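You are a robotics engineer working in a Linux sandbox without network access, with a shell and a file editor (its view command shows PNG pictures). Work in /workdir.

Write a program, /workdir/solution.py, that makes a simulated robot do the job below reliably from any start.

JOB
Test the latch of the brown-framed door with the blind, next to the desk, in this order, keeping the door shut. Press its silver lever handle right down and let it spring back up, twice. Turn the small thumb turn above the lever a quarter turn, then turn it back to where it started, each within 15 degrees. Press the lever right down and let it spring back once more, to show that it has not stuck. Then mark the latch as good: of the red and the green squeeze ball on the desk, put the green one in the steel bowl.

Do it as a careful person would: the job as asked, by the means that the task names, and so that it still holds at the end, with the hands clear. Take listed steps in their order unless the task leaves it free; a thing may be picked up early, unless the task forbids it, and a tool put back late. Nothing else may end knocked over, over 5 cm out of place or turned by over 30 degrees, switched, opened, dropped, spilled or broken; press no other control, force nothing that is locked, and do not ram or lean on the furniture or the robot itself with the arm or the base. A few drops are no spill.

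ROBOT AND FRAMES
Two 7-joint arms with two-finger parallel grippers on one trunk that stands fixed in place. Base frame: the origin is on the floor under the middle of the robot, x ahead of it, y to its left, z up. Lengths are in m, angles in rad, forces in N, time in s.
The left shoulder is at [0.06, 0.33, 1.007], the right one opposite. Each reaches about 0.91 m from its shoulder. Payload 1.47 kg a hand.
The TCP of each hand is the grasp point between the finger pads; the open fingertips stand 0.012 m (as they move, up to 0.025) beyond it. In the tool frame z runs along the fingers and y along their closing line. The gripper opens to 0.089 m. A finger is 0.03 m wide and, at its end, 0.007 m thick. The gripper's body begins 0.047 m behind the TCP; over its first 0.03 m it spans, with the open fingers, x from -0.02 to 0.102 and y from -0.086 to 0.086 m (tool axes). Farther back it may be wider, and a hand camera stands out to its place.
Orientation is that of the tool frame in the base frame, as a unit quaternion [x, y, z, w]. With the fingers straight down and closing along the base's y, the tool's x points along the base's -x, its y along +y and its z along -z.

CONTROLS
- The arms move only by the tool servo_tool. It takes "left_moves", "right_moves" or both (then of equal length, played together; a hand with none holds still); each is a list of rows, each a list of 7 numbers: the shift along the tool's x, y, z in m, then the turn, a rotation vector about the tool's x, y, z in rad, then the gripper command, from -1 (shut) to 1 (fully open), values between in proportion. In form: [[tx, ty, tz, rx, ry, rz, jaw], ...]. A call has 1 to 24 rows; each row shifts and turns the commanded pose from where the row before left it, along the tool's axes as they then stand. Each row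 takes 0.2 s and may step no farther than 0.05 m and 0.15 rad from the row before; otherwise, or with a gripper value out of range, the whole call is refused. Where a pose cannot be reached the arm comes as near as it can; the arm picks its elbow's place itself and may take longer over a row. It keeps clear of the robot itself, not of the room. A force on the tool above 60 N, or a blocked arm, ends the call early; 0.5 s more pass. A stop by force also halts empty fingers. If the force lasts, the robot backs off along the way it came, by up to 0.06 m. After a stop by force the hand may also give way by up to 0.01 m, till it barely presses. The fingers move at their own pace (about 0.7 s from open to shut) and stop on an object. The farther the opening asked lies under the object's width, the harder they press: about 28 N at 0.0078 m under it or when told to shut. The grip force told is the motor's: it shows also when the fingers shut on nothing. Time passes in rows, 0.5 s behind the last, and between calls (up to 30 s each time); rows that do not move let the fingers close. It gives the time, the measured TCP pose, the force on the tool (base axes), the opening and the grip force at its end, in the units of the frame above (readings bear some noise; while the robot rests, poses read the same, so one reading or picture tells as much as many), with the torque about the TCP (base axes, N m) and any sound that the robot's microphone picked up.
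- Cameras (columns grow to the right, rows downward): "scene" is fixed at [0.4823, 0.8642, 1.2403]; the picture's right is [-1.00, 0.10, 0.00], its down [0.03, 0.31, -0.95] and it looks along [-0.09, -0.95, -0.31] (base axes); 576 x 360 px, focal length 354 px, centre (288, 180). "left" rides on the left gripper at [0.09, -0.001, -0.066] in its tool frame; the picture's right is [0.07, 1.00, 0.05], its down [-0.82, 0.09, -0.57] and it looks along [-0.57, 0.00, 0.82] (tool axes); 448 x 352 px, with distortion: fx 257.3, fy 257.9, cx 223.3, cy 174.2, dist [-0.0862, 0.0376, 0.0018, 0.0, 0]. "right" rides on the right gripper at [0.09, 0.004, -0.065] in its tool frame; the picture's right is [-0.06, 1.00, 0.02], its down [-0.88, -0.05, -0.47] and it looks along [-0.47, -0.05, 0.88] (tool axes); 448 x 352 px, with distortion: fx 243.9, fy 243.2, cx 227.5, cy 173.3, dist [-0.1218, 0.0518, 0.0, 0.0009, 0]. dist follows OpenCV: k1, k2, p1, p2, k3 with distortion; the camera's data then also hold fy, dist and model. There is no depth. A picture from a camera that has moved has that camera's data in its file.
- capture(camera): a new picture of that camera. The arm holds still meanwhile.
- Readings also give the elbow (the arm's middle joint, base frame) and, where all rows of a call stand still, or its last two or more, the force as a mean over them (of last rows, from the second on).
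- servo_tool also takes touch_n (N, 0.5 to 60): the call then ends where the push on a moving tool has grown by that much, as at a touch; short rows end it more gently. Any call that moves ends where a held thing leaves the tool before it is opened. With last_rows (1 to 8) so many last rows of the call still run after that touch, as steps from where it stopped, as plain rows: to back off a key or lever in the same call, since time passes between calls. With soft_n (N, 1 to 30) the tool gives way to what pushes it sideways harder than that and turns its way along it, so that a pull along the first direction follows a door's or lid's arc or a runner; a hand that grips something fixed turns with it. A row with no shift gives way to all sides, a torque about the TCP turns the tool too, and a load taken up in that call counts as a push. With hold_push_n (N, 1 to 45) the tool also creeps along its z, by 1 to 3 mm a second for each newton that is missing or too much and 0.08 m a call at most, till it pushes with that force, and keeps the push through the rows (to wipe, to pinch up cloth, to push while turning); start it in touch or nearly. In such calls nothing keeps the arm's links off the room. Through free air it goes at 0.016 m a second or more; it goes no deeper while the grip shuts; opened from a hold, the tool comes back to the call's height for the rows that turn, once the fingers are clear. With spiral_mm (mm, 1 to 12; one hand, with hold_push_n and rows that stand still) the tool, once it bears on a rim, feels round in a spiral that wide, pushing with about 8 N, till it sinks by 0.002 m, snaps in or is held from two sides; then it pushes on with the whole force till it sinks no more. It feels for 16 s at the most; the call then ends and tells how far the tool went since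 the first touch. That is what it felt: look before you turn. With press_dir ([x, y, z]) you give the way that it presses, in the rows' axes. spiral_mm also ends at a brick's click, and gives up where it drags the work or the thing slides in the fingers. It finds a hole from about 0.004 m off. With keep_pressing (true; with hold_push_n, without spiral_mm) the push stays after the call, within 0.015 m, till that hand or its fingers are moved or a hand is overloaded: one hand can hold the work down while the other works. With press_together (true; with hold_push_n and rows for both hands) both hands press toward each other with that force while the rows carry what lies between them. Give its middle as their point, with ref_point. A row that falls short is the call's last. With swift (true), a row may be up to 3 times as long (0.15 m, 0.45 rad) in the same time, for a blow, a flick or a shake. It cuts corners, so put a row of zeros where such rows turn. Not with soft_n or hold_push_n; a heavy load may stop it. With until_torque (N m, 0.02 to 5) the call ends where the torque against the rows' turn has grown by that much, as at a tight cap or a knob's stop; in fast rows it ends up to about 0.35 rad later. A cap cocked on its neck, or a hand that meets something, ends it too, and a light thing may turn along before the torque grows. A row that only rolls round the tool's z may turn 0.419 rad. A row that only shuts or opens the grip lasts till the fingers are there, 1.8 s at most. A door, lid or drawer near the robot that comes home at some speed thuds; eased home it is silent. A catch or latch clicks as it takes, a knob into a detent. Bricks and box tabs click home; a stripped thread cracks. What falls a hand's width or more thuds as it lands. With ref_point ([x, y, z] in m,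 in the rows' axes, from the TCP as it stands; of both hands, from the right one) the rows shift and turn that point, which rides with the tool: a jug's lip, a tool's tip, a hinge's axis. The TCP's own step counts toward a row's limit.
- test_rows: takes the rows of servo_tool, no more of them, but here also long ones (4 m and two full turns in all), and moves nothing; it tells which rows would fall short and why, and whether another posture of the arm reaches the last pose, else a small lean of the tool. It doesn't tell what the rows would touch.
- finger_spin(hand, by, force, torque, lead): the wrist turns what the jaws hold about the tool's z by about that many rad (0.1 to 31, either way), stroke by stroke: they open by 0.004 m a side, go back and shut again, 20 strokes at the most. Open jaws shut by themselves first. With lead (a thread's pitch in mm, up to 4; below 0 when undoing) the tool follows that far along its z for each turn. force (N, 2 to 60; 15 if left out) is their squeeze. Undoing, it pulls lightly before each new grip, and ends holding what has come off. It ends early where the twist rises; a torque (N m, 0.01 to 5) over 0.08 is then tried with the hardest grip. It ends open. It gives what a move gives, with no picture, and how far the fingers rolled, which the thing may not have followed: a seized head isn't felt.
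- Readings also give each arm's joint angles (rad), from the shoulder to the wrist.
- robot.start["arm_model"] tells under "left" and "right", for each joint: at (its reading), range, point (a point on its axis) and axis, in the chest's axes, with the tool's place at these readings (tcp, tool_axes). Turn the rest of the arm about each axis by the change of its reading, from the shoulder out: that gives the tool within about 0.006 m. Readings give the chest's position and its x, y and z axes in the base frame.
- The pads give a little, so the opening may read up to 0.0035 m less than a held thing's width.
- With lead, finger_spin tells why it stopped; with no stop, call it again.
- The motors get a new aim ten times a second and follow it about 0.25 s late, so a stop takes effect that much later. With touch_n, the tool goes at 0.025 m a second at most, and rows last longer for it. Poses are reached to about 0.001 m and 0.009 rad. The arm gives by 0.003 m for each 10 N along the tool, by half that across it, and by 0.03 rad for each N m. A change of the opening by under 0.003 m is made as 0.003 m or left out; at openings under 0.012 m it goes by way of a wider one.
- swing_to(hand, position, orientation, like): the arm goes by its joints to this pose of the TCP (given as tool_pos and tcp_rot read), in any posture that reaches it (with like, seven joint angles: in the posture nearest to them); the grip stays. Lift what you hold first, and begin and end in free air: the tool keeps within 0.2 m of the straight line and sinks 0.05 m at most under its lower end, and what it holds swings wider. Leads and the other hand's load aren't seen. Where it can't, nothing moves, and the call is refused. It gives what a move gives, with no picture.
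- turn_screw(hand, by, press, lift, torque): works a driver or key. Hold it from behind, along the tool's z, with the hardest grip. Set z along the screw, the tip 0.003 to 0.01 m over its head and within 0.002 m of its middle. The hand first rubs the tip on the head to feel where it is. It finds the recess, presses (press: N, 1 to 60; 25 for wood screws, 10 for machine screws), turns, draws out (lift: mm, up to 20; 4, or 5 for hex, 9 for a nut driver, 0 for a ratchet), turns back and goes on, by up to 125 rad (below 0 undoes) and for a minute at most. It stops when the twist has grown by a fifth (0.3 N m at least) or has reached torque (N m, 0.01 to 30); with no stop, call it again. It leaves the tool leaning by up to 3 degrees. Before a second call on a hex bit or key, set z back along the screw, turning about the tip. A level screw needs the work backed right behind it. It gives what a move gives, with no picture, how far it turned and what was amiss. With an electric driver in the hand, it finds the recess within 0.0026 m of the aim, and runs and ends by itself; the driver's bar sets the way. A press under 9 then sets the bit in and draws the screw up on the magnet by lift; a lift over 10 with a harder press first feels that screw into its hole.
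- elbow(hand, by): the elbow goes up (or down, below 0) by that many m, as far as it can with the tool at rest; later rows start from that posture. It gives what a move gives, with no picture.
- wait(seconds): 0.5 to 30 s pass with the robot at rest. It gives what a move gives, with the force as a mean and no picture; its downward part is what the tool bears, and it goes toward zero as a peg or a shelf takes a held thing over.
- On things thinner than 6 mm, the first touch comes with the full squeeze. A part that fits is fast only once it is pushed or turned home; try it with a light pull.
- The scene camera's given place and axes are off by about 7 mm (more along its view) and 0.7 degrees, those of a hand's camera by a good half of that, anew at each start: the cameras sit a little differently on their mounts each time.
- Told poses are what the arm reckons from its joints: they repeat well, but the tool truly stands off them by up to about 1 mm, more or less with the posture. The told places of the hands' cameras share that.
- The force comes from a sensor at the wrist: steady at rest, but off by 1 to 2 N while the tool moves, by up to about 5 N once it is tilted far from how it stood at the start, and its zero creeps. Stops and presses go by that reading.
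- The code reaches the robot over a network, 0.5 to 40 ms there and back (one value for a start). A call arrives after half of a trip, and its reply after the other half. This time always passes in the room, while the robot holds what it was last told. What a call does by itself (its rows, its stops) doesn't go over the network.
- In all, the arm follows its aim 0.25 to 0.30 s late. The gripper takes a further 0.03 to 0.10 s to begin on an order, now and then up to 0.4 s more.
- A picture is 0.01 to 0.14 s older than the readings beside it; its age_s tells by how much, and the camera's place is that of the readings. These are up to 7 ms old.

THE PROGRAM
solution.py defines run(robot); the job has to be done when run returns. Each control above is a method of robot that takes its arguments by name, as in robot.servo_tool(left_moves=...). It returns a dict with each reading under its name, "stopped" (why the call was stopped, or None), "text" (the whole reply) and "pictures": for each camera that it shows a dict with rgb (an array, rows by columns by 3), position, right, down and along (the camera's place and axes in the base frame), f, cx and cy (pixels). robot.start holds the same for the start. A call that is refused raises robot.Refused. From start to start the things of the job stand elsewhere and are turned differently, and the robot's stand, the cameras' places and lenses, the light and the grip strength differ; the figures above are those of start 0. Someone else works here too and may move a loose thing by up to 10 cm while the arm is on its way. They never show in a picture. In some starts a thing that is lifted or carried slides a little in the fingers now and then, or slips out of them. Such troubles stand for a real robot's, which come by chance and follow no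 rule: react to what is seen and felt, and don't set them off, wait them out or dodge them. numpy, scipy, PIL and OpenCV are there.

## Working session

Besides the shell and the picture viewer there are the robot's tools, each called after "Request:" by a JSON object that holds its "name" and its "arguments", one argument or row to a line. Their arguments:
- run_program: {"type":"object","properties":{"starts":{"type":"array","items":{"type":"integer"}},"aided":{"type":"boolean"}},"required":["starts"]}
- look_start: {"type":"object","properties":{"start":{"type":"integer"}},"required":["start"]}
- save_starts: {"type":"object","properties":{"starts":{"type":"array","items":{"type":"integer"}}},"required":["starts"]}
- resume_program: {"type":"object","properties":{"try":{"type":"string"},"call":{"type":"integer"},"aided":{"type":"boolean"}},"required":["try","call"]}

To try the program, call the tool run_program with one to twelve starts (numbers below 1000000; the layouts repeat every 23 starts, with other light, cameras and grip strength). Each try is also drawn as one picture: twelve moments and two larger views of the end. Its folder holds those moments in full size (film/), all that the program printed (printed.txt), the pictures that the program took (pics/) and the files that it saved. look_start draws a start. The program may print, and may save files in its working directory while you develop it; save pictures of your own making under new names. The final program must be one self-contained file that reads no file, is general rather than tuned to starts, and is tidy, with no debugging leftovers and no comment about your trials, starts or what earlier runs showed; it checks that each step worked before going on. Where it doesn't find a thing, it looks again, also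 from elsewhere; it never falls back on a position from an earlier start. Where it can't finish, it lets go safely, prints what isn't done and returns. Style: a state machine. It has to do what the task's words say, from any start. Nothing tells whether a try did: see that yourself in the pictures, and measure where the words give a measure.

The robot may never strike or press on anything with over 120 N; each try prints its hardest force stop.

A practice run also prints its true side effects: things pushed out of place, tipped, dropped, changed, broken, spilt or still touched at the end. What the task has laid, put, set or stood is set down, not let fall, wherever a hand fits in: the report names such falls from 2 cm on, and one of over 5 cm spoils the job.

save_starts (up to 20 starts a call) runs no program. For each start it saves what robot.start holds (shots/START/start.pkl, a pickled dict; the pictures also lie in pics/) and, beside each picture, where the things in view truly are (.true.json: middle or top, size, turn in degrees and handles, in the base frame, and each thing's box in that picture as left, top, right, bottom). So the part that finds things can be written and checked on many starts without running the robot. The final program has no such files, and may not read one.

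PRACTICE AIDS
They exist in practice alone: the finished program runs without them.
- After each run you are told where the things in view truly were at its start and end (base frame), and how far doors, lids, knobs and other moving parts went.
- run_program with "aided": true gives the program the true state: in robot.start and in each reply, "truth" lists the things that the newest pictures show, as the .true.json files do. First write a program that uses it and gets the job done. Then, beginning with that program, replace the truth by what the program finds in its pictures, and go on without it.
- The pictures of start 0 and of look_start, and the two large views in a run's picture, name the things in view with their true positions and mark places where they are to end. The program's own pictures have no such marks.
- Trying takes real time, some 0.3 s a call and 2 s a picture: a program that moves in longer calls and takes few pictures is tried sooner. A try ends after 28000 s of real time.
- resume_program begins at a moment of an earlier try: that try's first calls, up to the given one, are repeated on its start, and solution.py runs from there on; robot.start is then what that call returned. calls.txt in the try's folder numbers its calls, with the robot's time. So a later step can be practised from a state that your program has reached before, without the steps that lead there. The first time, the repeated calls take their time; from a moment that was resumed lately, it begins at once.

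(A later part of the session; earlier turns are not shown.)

View /workdir/runs/019_start39/film.png

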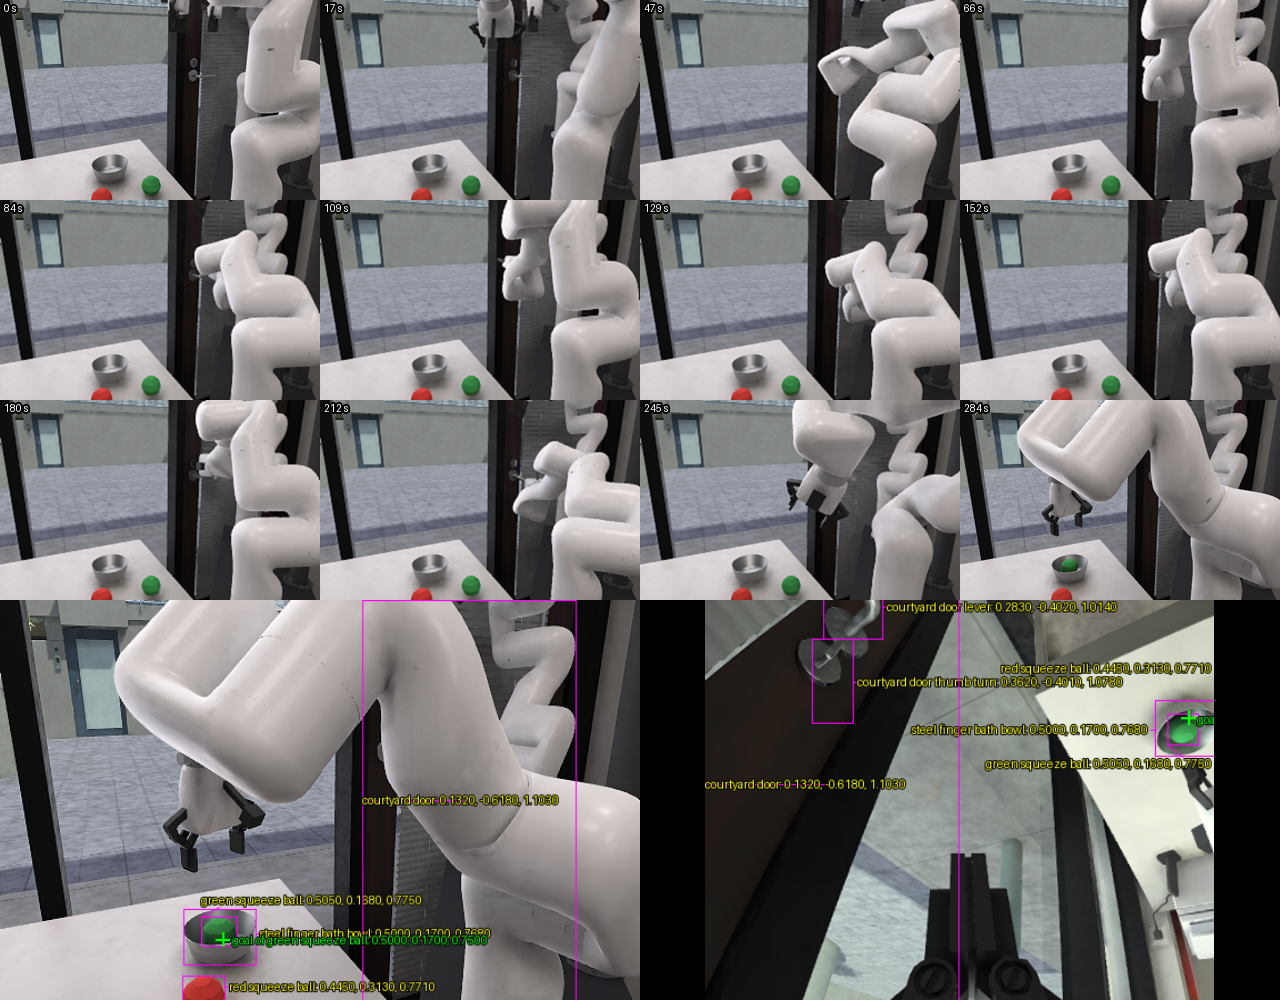

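```bash
cd /workdir/dev; cat parts/00_head.py parts/10_arm.py parts/20_view.py
```

```text
"""Test the door latch (lever twice, thumb turn there and back, lever once), then put the green ball in the bowl."""

import contextlib
import copy
import enum
import functools
import itertools
from collections import namedtuple

import cv2
import numpy as np
from scipy import ndimage, optimize, signal
from scipy.spatial.transform import Rotation

HANDS = ("left", "right")
UP = np.array([0.0, 0.0, 1.0])
FULL_OPENING = 0.089
FINGER_TIP = 0.025         # how far nearly shut fingers reach beyond the TCP
FINGER_HALF_WIDTH = 0.015
FINGER_THICKNESS = 0.007


class Trouble(Exception):
    """A step did not work."""


class NoWay(Trouble):
    """An arm has no room for a step, or no free path to it."""


# ---------------------------------------------------------------- geometry

def unit(v):
    v = np.asarray(v, float)
    return v / np.linalg.norm(v, axis=-1, keepdims=True)


def turn(axis, angle):
    return Rotation.from_rotvec(unit(axis) * angle).as_matrix()


def rotvec(matrix):
    return Rotation.from_matrix(matrix).as_rotvec()


def heading(yaw):
    return np.array([np.cos(yaw), np.sin(yaw), 0.0])


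def axes_from(z, x_hint):
    """Rotation matrix with the given z axis and its x axis as near to x_hint as can be."""
    z = unit(z)
    y = unit(np.cross(z, x_hint))
    return np.column_stack([np.cross(y, z), y, z])


def in_steps(poses, shift, angle):
    """The poses after the first, with enough between them that no step is longer than shift or angle."""
    for (p0, r0), (p1, r1) in zip(poses, poses[1:]):
        twist = rotvec(r0.T @ r1)
        count = int(max(np.linalg.norm(p1 - p0) / shift, np.linalg.norm(twist) / angle)) + 1
        for part in np.arange(1, count + 1) / count:
            yield p0 + part * (p1 - p0), r0 @ Rotation.from_rotvec(part * twist).as_matrix()


def level_distance(a, b):
    return np.linalg.norm((a - b)[..., :2], axis=-1)


def other(hand):
    return HANDS[1 - HANDS.index(hand)]


# ---------------------------------------------------------------- arm model and planning

# Capsules round the right arm's links with all joints at zero: link, ends (from the shoulder), radius.
LINK_CAPSULES = [
    (0, (0, 0, -0.25), (0, 0, 0), 0.048),
    (1, (0, 0, 0), (0, 0.09, 0), 0.048),
    (2, (0, 0.095, 0), (0, 0.085, 0.115), 0.043),
    (2, (0, 0.08, 0.115), (0, 0, 0.115), 0.047),
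    (2, (0, 0, 0.115), (0, 0, 0.2), 0.047),
    (3, (0, 0, 0.2), (0.0525, 0, 0.293), 0.046),
    (3, (0.0525, 0.005, 0.293), (0.0525, -0.08, 0.293), 0.046),
    (4, (0.0525, -0.085, 0.293), (-0.025, -0.075, 0.385), 0.041),
    (4, (-0.025, -0.07, 0.385), (-0.025, 0, 0.385), 0.044),
    (4, (-0.025, 0, 0.385), (-0.025, 0, 0.48), 0.042),
    (5, (-0.025, 0, 0.48), (-0.025, -0.05, 0.55), 0.039),
    (5, (-0.025, -0.05, 0.55), (-0.025, -0.05, 0.6355), 0.041),
    (6, (-0.025, 0, 0.6355), (-0.101, 0, 0.63), 0.042),
    (6, (-0.101, 0, 0.63), (-0.101, 0, 0.72), 0.042),
]
# Capsules round the hand, in the tool frame: body, camera, plug, knuckles and open fingers.
HAND_CAPSULES = [
    ((0, 0, -0.15), (0, 0, -0.085), 0.045),
    ((0.04, 0, -0.11), (0.092, 0, -0.07), 0.022),
    ((-0.045, 0, -0.115), (-0.045, 0, -0.09), 0.02),
    ((0, 0.066, -0.065), (0, -0.066, -0.065), 0.021),
    ((0, 0.046, -0.035), (0, 0.046, 0), 0.016),
    ((0, -0.046, -0.035), (0, -0.046, 0), 0.016),
    ((0, 0, -0.02), (0, 0, 0.01), 0.016),
]
# The robot's mast and head, and the plate that carries the arms, in the base frame.
TRUNK_CAPSULES = [((-0.085, 0, 0.74), (-0.085, 0, 1.5), 0.035), ((-0.1, 0, 1.55), (-0.02, 0, 1.53), 0.075)]
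TRUNK_PLATE = (np.array([0.01, 0.0, 0.37]), np.array([0.155, 0.46, 0.37]))


def beads(a, b, radius):
    """Centres of spheres that fill a capsule."""
    count = int(np.ceil(np.linalg.norm(np.subtract(b, a)) / radius)) + 1
    return np.linspace(a, b, max(count, 2))


def box_distance(points, centre, half):
    d = np.abs(points - centre) - half
    return np.linalg.norm(np.maximum(d, 0), axis=-1) + np.minimum(d.max(-1), 0)


def sphere_distance(points, centres, radii):
    """Distance of each point from the nearest of the spheres."""
    squared = (points ** 2).sum(-1)[..., None] + (centres ** 2).sum(-1) - 2 * points @ centres.T
    return (np.sqrt(np.maximum(squared, 0)) - radii).min(-1)


class Arm:
    """Kinematics and a sphere model of one arm. Joint angles come as arrays of shape (n, 7)."""

    def __init__(self, hand, start):
        model = start["arm_model"][hand]
        chest = np.array(start["chest position"])
        self.hand = hand
        self.low, self.high = np.array(model["range"]).T
        self.axes, self.points = unit(model["axis"]), np.array(model["point"]) + chest
        rot, shift = (a[0] for a in self.frames(-np.array([model["at"]])))
        self.axes = np.einsum("kij,kj->ki", rot[:7], self.axes)
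        self.points = np.einsum("kij,kj->ki", rot[:7], self.points) + shift[:7]
        self.tcp = rot[7] @ (np.array(model["tcp"]) + chest) + shift[7]
        self.tool_axes = Rotation.from_matrix(rot[7] @ np.array(model["tool_axes"]).T).as_matrix()

        mirror = np.array([1, -1 if hand == "left" else 1, 1])
        spheres = [(link, self.points[0] + c * mirror, r) for link, a, b, r in LINK_CAPSULES for c in beads(a, b, r)]
        spheres += [(7, self.tcp + self.tool_axes @ c, r) for a, b, r in HAND_CAPSULES for c in beads(a, b, r)]
        self.link, self.centres, self.radii = (np.array(column) for column in zip(*spheres))
        self.open_hand = (self.centres[self.link == 7] - self.tcp) @ self.tool_axes

    def set_opening(self, opening):
        width = 0.58 + 0.42 * opening / FULL_OPENING
        self.centres[self.link == 7] = self.tcp + self.open_hand * [1, width, 1] @ self.tool_axes.T

    def frames(self, q):
        rot, shift = np.tile(np.eye(3), (len(q), 8, 1, 1)), np.zeros((len(q), 8, 3))
        for j, (axis, point) in enumerate(zip(self.axes, self.points)):
            k = np.cross(np.eye(3), axis)
            step = np.eye(3) + np.sin(q[:, j, None, None]) * k + (1 - np.cos(q[:, j, None, None])) * (k @ k)
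            rot[:, j + 1] = rot[:, j] @ step
            shift[:, j + 1] = shift[:, j] + (rot[:, j] - rot[:, j + 1]) @ point
        return rot, shift

    def tool(self, q):
        rot, shift = self.frames(q)
        return rot[:, 7] @ self.tcp + shift[:, 7], rot[:, 7] @ self.tool_axes

    def spheres(self, q):
        rot, shift = self.frames(q)
        return np.einsum("nsij,sj->nsi", rot[:, self.link], self.centres) + shift[:, self.link]

    def jacobian(self, q):
        """Tool position, tool axes and the Jacobian, in which a radian counts as 0.25 m."""
        rot, shift = self.frames(q)
        tcp = rot[:, 7] @ self.tcp + shift[:, 7]
        axes = np.einsum("nkij,kj->nki", rot[:, :7], self.axes)
        points = np.einsum("nkij,kj->nki", rot[:, :7], self.points) + shift[:, :7]
        columns = np.concatenate([np.cross(axes, tcp[:, None] - points), 0.25 * axes], axis=2)
        return tcp, rot[:, 7] @ self.tool_axes, columns.transpose(0, 2, 1)

    def solve(self, position, axes, seeds, steps=40):
        """Joint angles near each seed that give the pose, and which of them do reach it."""
        q = np.array(seeds, float)
        for _ in range(steps):
            tcp, rot, jac = self.jacobian(q)
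            error = np.hstack([position - tcp, 0.25 * rotvec(axes @ rot.transpose(0, 2, 1))])
            reached = np.linalg.norm(error, axis=1) < 1e-3
            if reached.all():
                break
            gram = jac @ jac.transpose(0, 2, 1) + 2e-4 * np.eye(6)
            step = np.einsum("nij,ni->nj", jac, np.linalg.solve(gram, error[..., None])[..., 0])
            step /= np.maximum(1, np.abs(step).max(1, keepdims=True) / 0.5)
            q = np.clip(q + step, self.low + 0.03, self.high - 0.03)
        return q, reached

    def may_reach(self, pose):
        """A quick test that the wrist is not too far from the shoulder."""
        x, y, z = pose[1].T @ (pose[0] - self.points[0])
        wrist = self.tool_axes.T @ (self.tcp - self.points[5])
        length = np.linalg.norm(np.diff(self.points[[0, 3, 5]], axis=0), axis=1).sum()
        return np.hypot(np.hypot(x, y) - np.hypot(*wrist[:2]), z - wrist[2]) < length

    def random(self, rng, count):
        return rng.uniform(self.low + 0.15, self.high - 0.15, (count, 7))

    def ease(self, q):
        """From 0 to 1: low at a joint's end, near a singular posture, or where the elbow would rather be elsewhere."""
        to_limit = np.minimum(q - self.low, self.high - q).min(1)
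        _, agility, directions = np.linalg.svd(self.jacobian(q)[2])
        to_middle = np.abs((directions[:, -1] * (q - (self.low + self.high) / 2)).sum(1))
        return np.min([to_limit / 0.4, agility[:, -1] / 0.07, np.clip(1.9 - 0.6 * to_middle, 0.4, 1)], axis=0)

    def self_clearance(self, centres):
        gaps = []
        for near, far in ((self.link <= 3, self.link >= 6), (self.link <= 1, self.link == 5)):
            gaps.append(self._least_gap(centres, near, far))
        gaps.append(self._least_gap(centres, (self.link == 4) | (self.link == 5), self.link == 7) + 0.015)
        return np.min(gaps, axis=0)

    def _least_gap(self, centres, first, second):
        distance = np.linalg.norm(centres[:, first, None] - centres[:, None, second], axis=-1)
        return (distance - self.radii[first, None] - self.radii[second]).min((1, 2))


# One way to do a step: how much less it is liked, and its tool poses, of which the first is in free air.
Way = namedtuple("Way", "penalty poses")
Plan = namedtuple("Plan", "merit postures poses")


class Planner:
    """Postures and joint paths for one arm that keep off the robot and off the given obstacles.

    An obstacle, like the other arm, is given as a function that tells the distance of points from it.
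    """

    def __init__(self, arm, other_arm, obstacles, rng):
        self.arm, self.other_arm, self.obstacles, self.rng = arm, other_arm, obstacles, rng
        trunk = [(c, r) for a, b, r in TRUNK_CAPSULES for c in beads(a, b, r)]
        self.trunk = [np.array(column) for column in zip(*trunk)]

    def gaps(self, q, at_work=False):
        """The free room round each moving sphere. A hand at work may come as near to things as it must."""
        centres = self.arm.spheres(q)
        room = np.min([obstacle(centres) for obstacle in self.obstacles], axis=0)
        if at_work:
            room[:, self.arm.link == 7] = np.inf
        robot = sphere_distance(centres, *self.trunk), box_distance(centres, *TRUNK_PLATE), self.other_arm(centres)
        gaps = (np.min([room, *robot], axis=0) - self.arm.radii)[:, self.arm.link > 1]
        return np.column_stack([gaps, self.arm.self_clearance(centres) + 0.01])

    def plans(self, ways, now):
        """Plans for any of the ways, best first: roomy, easy for the joints and near the present posture."""
        plans = []
        for way in sorted(ways, key=lambda way: way.penalty):
            if plans and plans[0].merit > 1.9 - way.penalty:
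                break
            seeds = np.vstack([now + self.rng.normal(0, 0.5, (40, 7)), self.arm.random(self.rng, 110)])
            found = self._follow(way, seeds, now)
            if found:
                seeds = np.repeat([plan.postures[0] for plan in found[:4]], 10, axis=0)
                found += self._follow(way, seeds + self.rng.normal(0, 0.25, seeds.shape), now)[:1]
            found += self._follow(Way(way.penalty - 0.2, way.poses), now[None], now)  # as the arm stands
            plans = sorted(plans + found, key=lambda plan: -plan.merit)
        return plans

    def gets_through(self, poses, now):
        """Whether the arm can go through the poses from the posture that it has, if only just."""
        return bool(self._follow(Way(0, poses), now[None], now, strictness=0.4))

    def _follow(self, way, seeds, now, strictness=1.0):
        """The best plans that begin near the seeds and get through all of the way's poses."""
        q, reached = self.arm.solve(*way.poses[0], seeds)
        tracks = q[reached][:, None]
        for pose in in_steps(way.poses, 0.08, 0.42):
            if not len(tracks):
                break
            q, reached = self.arm.solve(*pose, tracks[:, -1], 10)
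            smooth = np.abs(q - tracks[:, -1]).max(1) < 0.9
            tracks = np.concatenate([tracks, q[:, None]], axis=1)[reached & smooth]
        if not len(tracks):
            return []
        q = tracks.reshape(-1, 7)
        gap = self.gaps(q, at_work=True).reshape(len(tracks), -1).min(1)
        ease = self.arm.ease(q).reshape(len(tracks), -1).min(1)
        distance = np.linalg.norm(tracks[:, 0] - now, axis=1)
        merit = np.minimum(gap / 0.055, 1) + ease - 0.06 * distance - way.penalty
        fitness = np.min([gap / 0.018, ease / 0.15, (self.gaps(tracks[:, 0]).min(1) + 0.01) / 0.018], axis=0)
        usable = [i for i in np.argsort(-merit) if fitness[i] > strictness]
        return [Plan(merit[i], tracks[i], way.poses) for i in usable[:6]]

    def aside(self, now):
        """Postures near the present one with room all round, best first."""
        spread = self.rng.uniform(0.1, 0.9, (3000, 1))
        q = np.clip(now + spread * self.rng.normal(size=(3000, 7)), self.arm.low + 0.3, self.arm.high - 0.3)
        gap = np.concatenate([self.gaps(part).min(1) for part in np.split(q, 20)])
        merit = np.minimum(gap / 0.06, 1) + 0.3 * self.arm.ease(q) - 0.12 * np.linalg.norm(q - now, axis=1)
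        return q[np.argsort(-merit)[:4]]

    def path(self, start, goal):
        """Postures a short swing apart that lead to the goal through free space, or None."""
        if self.gaps(goal[None]).min() < 0.005:
            return None
        for margin in (0.045, 0.03, 0.018):
            free_part = self._line_test(start, goal, margin)
            corners = self._connect(start, goal, free_part)
            if corners:
                corners = self._shorten(corners, free_part)
                return [station for a, b in zip(corners, corners[1:])
                        for station in np.linspace(a, b, int(np.abs(b - a).max() / 0.55) + 2)[1:]]
        return None

    def is_free(self, start, goal):
        return self._line_test(start, goal, 0.008)(start, goal)[1]

    def _line_test(self, start, goal, margin):
        """A function that tells how far a straight joint line keeps the margin, and whether to its end.

        A part that is closer than that to something at the start or the goal may not go closer still.
        """
        ends = np.array([start, goal])
        end_gaps = self.gaps(ends)

        def free_part(a, b):
            q = np.linspace(a, b, int(np.abs(b - a).max() / 0.04) + 2)
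            from_ends = np.linalg.norm(q[:, None] - ends, axis=-1)[..., None]
            needed = np.minimum(margin, (end_gaps - 0.004 + 0.02 * from_ends).min(1))
            blocked = np.flatnonzero((self.gaps(q) < needed).any(1))
            return (q[max(blocked[0] - 3, 0)], False) if len(blocked) else (b, True)

        return free_part

    def _connect(self, start, goal, free_part):
        """Two random trees that grow toward each other."""
        if free_part(start, goal)[1]:
            return [start, goal]
        trees = [[[start]], [[goal]]]

        def grow(tree, target, reach):
            branch = tree[int(np.argmin(np.linalg.norm([b[-1] - target for b in tree], axis=1)))]
            way = target - branch[-1]
            tip, arrived = free_part(branch[-1], branch[-1] + way * min(1, reach / (np.linalg.norm(way) + 1e-9)))
            if arrived or np.abs(tip - branch[-1]).max() > 0.03:
                tree.append(branch + [tip])
                return tree[-1], arrived
            return branch, False

        for attempt in range(400):
            side = attempt % 2
            target = start + self.rng.uniform() * (goal - start) + self.rng.normal(0, 0.4 + attempt / 300, 7)
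            mine, _ = grow(trees[side], np.clip(target, self.arm.low + 0.15, self.arm.high - 0.15), 1.0)
            theirs, joined = grow(trees[1 - side], mine[-1], np.inf)
            if joined:
                corners = mine + theirs[-2::-1]
                return corners[::-1] if side else corners
        return None

    def _shorten(self, corners, free_part):
        for _ in range(4):
            i = 0
            while i < len(corners) - 2:
                if free_part(corners[i], corners[i + 2])[1]:
                    del corners[i + 1]
                    continue
                nearer = 0.7 * corners[i + 1] + 0.15 * (corners[i] + corners[i + 2])
                if free_part(corners[i], nearer)[1] and free_part(nearer, corners[i + 2])[1]:
                    corners[i + 1] = nearer
                i += 1
        return corners


# ---------------------------------------------------------------- pictures

class View:
    """One picture with its camera. Points are in the base frame, pixels are (column, row)."""

    def __init__(self, picture):
        self.rgb = np.asarray(picture["rgb"], np.float32)
        self.grey = cv2.GaussianBlur(self.rgb[..., 1:].mean(2), (0, 0), 0.7)
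        self.position = np.array(picture["position"], float)
        self.axes = np.column_stack([picture["right"], picture["down"], picture["along"]])
        self.focal = np.array([picture["f"], picture.get("fy", picture["f"])])
        self.centre = np.array([picture["cx"], picture["cy"]]) - 0.5
        self.dist = np.array(picture.get("dist", np.zeros(5)), float)

    def _distort(self, xy):
        k1, k2, p1, p2, k3 = self.dist
        x, y = xy[..., 0], xy[..., 1]
        r2 = np.minimum(x * x + y * y, 2.0)
        radial = 1 + r2 * (k1 + r2 * (k2 + r2 * k3))
        return np.stack([x * radial + 2 * p1 * x * y + p2 * (r2 + 2 * x * x),
                         y * radial + p1 * (r2 + 2 * y * y) + 2 * p2 * x * y], axis=-1)

    def project(self, points):
        local = (points - self.position) @ self.axes
        xy = np.where(local[..., 2:] > 0.01, local[..., :2] / np.maximum(local[..., 2:], 0.01), 4.0)
        return self._distort(np.clip(xy, -4, 4)) * self.focal + self.centre

    def rays(self, pixels):
        seen = (np.asarray(pixels, float) - self.centre) / self.focal
        xy = seen.copy()
        for _ in range(10):
            xy += seen - self._distort(xy)
        return unit(np.concatenate([xy, np.ones_like(xy[..., :1])], axis=-1) @ self.axes.T)

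    def sample(self, points, image=None, outside=np.nan):
        """The grey value, or that of another image of this view, where the points appear."""
        pixels = self.project(points)
        image = self.grey if image is None else image
        return ndimage.map_coordinates(image, [pixels[..., 1], pixels[..., 0]], order=1, cval=outside)

    def remounted(self, correction):
        """This view with its camera shifted and turned (six numbers, in the camera's own axes)."""
        view = copy.copy(self)
        view.position = self.position + self.axes @ correction[:3]
        view.axes = self.axes @ Rotation.from_rotvec(correction[3:]).as_matrix()
        return view


# A thing as one camera sees it: it lies at origin + direction * ratio * size.
Sighting = namedtuple("Sighting", "origin direction ratio")
Thing = namedtuple("Thing", "centre size")


def sighting_of(view, centre, size):
    return Sighting(view.position, unit(centre - view.position), np.linalg.norm(centre - view.position) / size)


def at_size(sighting, size):
    return Thing(sighting.origin + sighting.direction * sighting.ratio * size, size)


def at_height(sighting, z):
    return sighting.origin + sighting.direction * (z - sighting.origin[2]) / min(sighting.direction[2], -0.01)


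def locate(sightings, size, size_spread=0.15):
    """The thing that best explains the sightings, given its rough size, and the worst misfit in spreads."""
    rows, targets = [np.array([[0, 0, 0, 1 / (size * size_spread)]])], [[1 / size_spread]]
    for origin, direction, ratio in sightings:
        along = np.outer(direction, direction)
        weight = (np.eye(3) - along) / (0.002 + 0.01 * ratio * size) + along / (0.06 * ratio * size)
        rows.append(weight @ np.column_stack([np.eye(3), -ratio * direction]))
        targets.append(weight @ origin)
    rows, targets = np.vstack(rows), np.concatenate(targets)
    solution = np.linalg.lstsq(rows, targets, rcond=None)[0]
    return Thing(solution[:3], solution[3]), np.abs(rows @ solution - targets).max()


def triangulate(sightings, size):
    """The thing on which most sightings agree, from directions far enough apart, or None."""
    sightings = [s for s in sightings if s is not None][-8:]
    for count in range(len(sightings), 1, -1):
        fits = [locate(group, size) for group in itertools.combinations(sightings, count)
                if min(a.direction @ b.direction for a in group for b in group) < np.cos(0.15)]
        thing, misfit = min(fits, key=lambda fit: fit[1], default=(None, np.inf))
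        if misfit < 2.5:
            return thing
    return None
```

```bash
cd /workdir/dev; cat parts/50_body.py parts/60_ways.py
```

```text
# ---------------------------------------------------------------- driving the robot

class Body:
    """The robot, its latest readings, and the pose and opening that each hand was last told."""

    def __init__(self, robot):
        self.robot = robot
        self.readings = dict(robot.start)
        self.arms = {hand: Arm(hand, robot.start) for hand in HANDS}
        self.aim = {hand: self.pose(hand) for hand in HANDS}
        self.aim_unsure = dict.fromkeys(HANDS, False)
        self.jaw = dict.fromkeys(HANDS, 1.0)
        self.first_views = {name: View(picture) for name, picture in robot.start["pictures"].items()}
        self.mounts = {}
        for hand, (position, axes) in self.aim.items():
            view = self.first_views[hand]
            self.mounts[hand] = axes.T @ (view.position - position), axes_from(axes.T @ view.axes[:, 2], [1, 0, 0])

    def read(self, hand, name):
        return np.array(self.readings[f"{hand}_{name}"], float)

    def pose(self, hand):
        return self.read(hand, "tool_pos"), Rotation.from_quat(self.read(hand, "tcp_rot")).as_matrix()

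    def joints(self, hand):
        return self.read(hand, "joint angles")

    def look(self, camera):
        return View(self.robot.capture(camera=camera)["pictures"][camera])

    def looking_pose(self, hand, eye, target, roll):
        """The tool pose that puts the hand's camera at the eye, facing the target."""
        offset, camera_axes = self.mounts[hand]
        axes = axes_from(target - eye, UP) @ turn(UP, roll) @ camera_axes.T
        return eye - axes @ offset, axes

    def _servo(self, hand, steps, **stops):
        rows = [[*map(float, step), self.jaw[hand]] for step in steps]
        self.readings.update(self.robot.servo_tool(**{f"{hand}_moves": rows}, **stops))
        if self.readings["stopped"]:
            self.aim[hand], self.aim_unsure[hand] = self.pose(hand), True
        return self.readings["stopped"]

    def grip(self, hand, opening):
        """Drive the fingers to an opening and give the opening that they reach."""
        self.jaw[hand] = float(np.clip(2 * opening / FULL_OPENING - 1, -1, 1))
        self._servo(hand, np.zeros((4, 6)))
        self.arms[hand].set_opening(self.read(hand, "opening"))
        return float(self.read(hand, "opening"))

    def set_fingers(self, hand, opening):
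        """Bring empty fingers to an opening, unless they have it."""
        if abs(self.read(hand, "opening") - opening) > 0.003:
            self.grip(hand, opening)

    def push(self, hand, poses, speed=0.1, spin=0.6, **stops):
        """Lead the tool through the poses, whatever it meets. Gives why it stopped early, or None."""
        track = [self.aim[hand], *in_steps([self.aim[hand], *poses], 0.2 * speed, 0.2 * spin)]
        steps = [[*r0.T @ (p1 - p0), *rotvec(r0.T @ r1)] for (p0, r0), (p1, r1) in zip(track, track[1:])]
        for first in range(0, len(steps), 24):
            stopped = self._servo(hand, steps[first:first + 24], **stops)
            if stopped:
                return stopped
        self.aim[hand] = track[-1]
        return None

    def move(self, hand, poses, speed=0.1):
        """Lead the tool through free air, and check that it arrives.

        After a stop under load the robot's aim differs from the pose that it tells, so make up what is missing.
        """
        self.push(hand, poses, speed)
        for _ in range(3):
            self.aim_unsure[hand] &= np.linalg.norm(self.pose(hand)[0] - poses[-1][0]) > 0.003
            if self.aim_unsure[hand] and not self.readings["stopped"]:
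                self.aim[hand] = self.pose(hand)
                self.push(hand, poses[-1:], speed)
        self._check_arrival(hand, poses[-1][0])

    def _check_arrival(self, hand, position):
        stopped = self.readings["stopped"]
        if stopped or np.linalg.norm(self.pose(hand)[0] - position) > 0.01:
            self.aim[hand], self.aim_unsure[hand] = self.pose(hand), True
            raise Trouble(f"the {hand} arm was {stopped}") if stopped else NoWay(f"the {hand} hand fell short")

    def shift(self, hand, offset, speed=0.1):
        position, axes = self.aim[hand]
        self.move(hand, [(position + offset, axes)], speed)

    def swing(self, hand, posture):
        """Go toward a nearby posture: by the servo if that leads there too, else by the joints."""
        arm, now = self.arms[hand], self.joints(hand)
        poses = list(zip(*arm.tool(np.linspace(now, posture, int(np.abs(posture - now).max() / 0.1) + 2))))[1:]
        served = functools.reduce(lambda q, pose: arm.solve(*pose, q)[0], poses, now[None])
        if np.linalg.norm(served - posture) < 0.08 and arm.ease(np.array([now, posture])).min() > 0.45:
            return self.move(hand, poses, 0.15)
        position, axes = poses[-1]
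        try:
            self.readings.update(self.robot.swing_to(hand=hand, position=position.tolist(), like=posture.tolist(),
                                                     orientation=Rotation.from_matrix(axes).as_quat().tolist()))
        except self.robot.Refused:
            return self.move(hand, poses)
        self.aim[hand] = position, axes
        self._check_arrival(hand, position)


# ---------------------------------------------------------------- ways to do the steps

QUARTER = np.pi / 2
BALL_DEPTH = 0.012  # the middle of a held ball lies this far beyond the TCP
HOVER = 0.13        # a hand looks at what it is to take, or has left, from this far back


def latch_view_ways(latch):
    """Close looks with the camera over, beside and off the plates, so that its own error shows too."""
    ways = []
    for (side, side_cost), (back, back_cost), (yaw, yaw_cost) in itertools.product(
            ((1, 0), (-1, 0.6)), ((0.135, 0), (0.115, 0.2)), ((0, 0), (-0.35, 0.1), (0.35, 0.3))):
        axes = turn(UP, yaw) @ turn(latch.right, -0.1 * side) @ axes_from(latch.inward, side * UP)
        middle = latch.centre - 0.01 * UP - back * axes[:, 2]
        poses = [(middle, axes), (middle + 0.06 * latch.right, axes), (middle - 0.01 * UP, axes @ turn(UP, QUARTER)),
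                 (middle - 0.04 * latch.right, axes @ turn(UP, 0.4))]
        ways.append(Way(side_cost + back_cost + yaw_cost, poses))
    return ways


def on_lever(latch, angle, axes):
    """The pose in which the shut fingers lie with their edge on the lever and it is down by the angle.

    Fingers that come at a slant stay farther out, so that their joints do not catch on the lever.
    """
    edge = 0.82 * latch.lever_length * latch.spoke(angle) + latch.lever_radius * latch.spoke(angle - QUARTER)
    out = 0.007 + 0.014 * abs(axes[:, 1] @ latch.inward)
    return latch.lever_pivot + edge + FINGER_HALF_WIDTH * UP + FINGER_THICKNESS * latch.right - out * latch.inward, axes


def lever_ways(latch):
    """Wait over the lever, then go down with it. Fingers that come from the left or below press the door shut."""
    ways = []
    for (yaw, yaw_cost), (pitch, pitch_cost) in itertools.product(
            ((0, 0), (-0.22, 0.1), (-0.42, 0.25), (-0.51, 0.55), (-0.6, 0.9), (0.2, 0.5)),
            ((0, 0), (0.15, 0.25), (-0.15, 0.35))):
        axes = turn(UP, yaw) @ turn(latch.right, pitch) @ axes_from(latch.inward, UP)
        top, middle, bottom = (on_lever(latch, angle, axes) for angle in (0, 0.4, 0.85))
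        ways.append(Way(yaw_cost + pitch_cost, [backed(raised(top, 0.028), 0.02), raised(top, 0.018), middle, bottom]))
    return ways


def feeling_ways(latch):
    """Wait before the lever, touch its front with the shut fingertips, and go on as for a press."""
    ways = []
    for penalty, poses in lever_ways(latch):
        axes = poses[0][1]
        stand_off = latch.lever_radius + FINGER_THICKNESS * abs(axes[:, 1] @ latch.inward)
        tips = latch.lever_pivot + 0.6 * latch.lever_length * latch.right - stand_off * latch.inward
        touch = backed((tips, axes), FINGER_TIP)
        ways.append(Way(penalty, [backed(touch, 0.022), touch, *poses]))
    return ways


def thumb_ways(latch, blade, angle):
    """Wait before the thumb turn, go in on its blade as it stands, and turn it clockwise by the angle."""
    ways = []
    for (side, side_cost), (back, back_cost) in itertools.product(((1, 0), (-1, 0.2)), ((0.1, 0), (0.082, 0.15))):
        axes = turn(latch.inward, blade) @ axes_from(latch.inward, side * UP)
        hold = latch.centre - (FINGER_TIP + 0.004) * latch.inward
        poses = [(latch.centre - back * latch.inward, axes), (hold, axes), (hold, axes @ turn(UP, angle))]
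        ways.append(Way(side_cost + back_cost, poses))
    return ways


def followed_by(ways, later):
    """The ways going on through the later poses, so that one posture serves for all."""
    return [Way(way.penalty, way.poses + later) for way in ways]


def second_choice(ways):
    return [Way(way.penalty + 0.6, way.poses) for way in ways]


def over_desk(shoulder, point, tilt, roll):
    """The pose that holds a ball at the point from above, the fingers leaning away from the shoulder by tilt."""
    away = unit((point - shoulder) * [1, 1, 0])
    axes = axes_from(np.sin(tilt) * away - np.cos(tilt) * UP, -away) @ turn(UP, roll)
    return point - BALL_DEPTH * axes[:, 2], axes


def backed(pose, distance):
    return pose[0] - distance * pose[1][:, 2], pose[1]


def raised(pose, height):
    return pose[0] + height * UP, pose[1]


def bowl_distance(points, bowl):
    return np.linalg.norm(np.maximum([level_distance(points, bowl.centre) - bowl.size,
                                      points[..., 2] - bowl.centre[2]], 0), axis=0)


def hand_gap(pose, distance, with_fingers):
    """The least gap between the open hand in a pose and things whose distance is given as a function."""
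    spheres = [(c, r) for a, b, r in HAND_CAPSULES[:4] for c in beads(a, b, r)]
    if with_fingers:
        spheres += [((x, y, z), 0.008) for x in (-0.009, 0.009) for y in (-0.051, 0.051) for z in (-0.04, -0.02, 0.004)]
    centres, radii = (np.array(column) for column in zip(*spheres))
    return (distance(pose[0] + centres @ pose[1].T) - radii).min()
```

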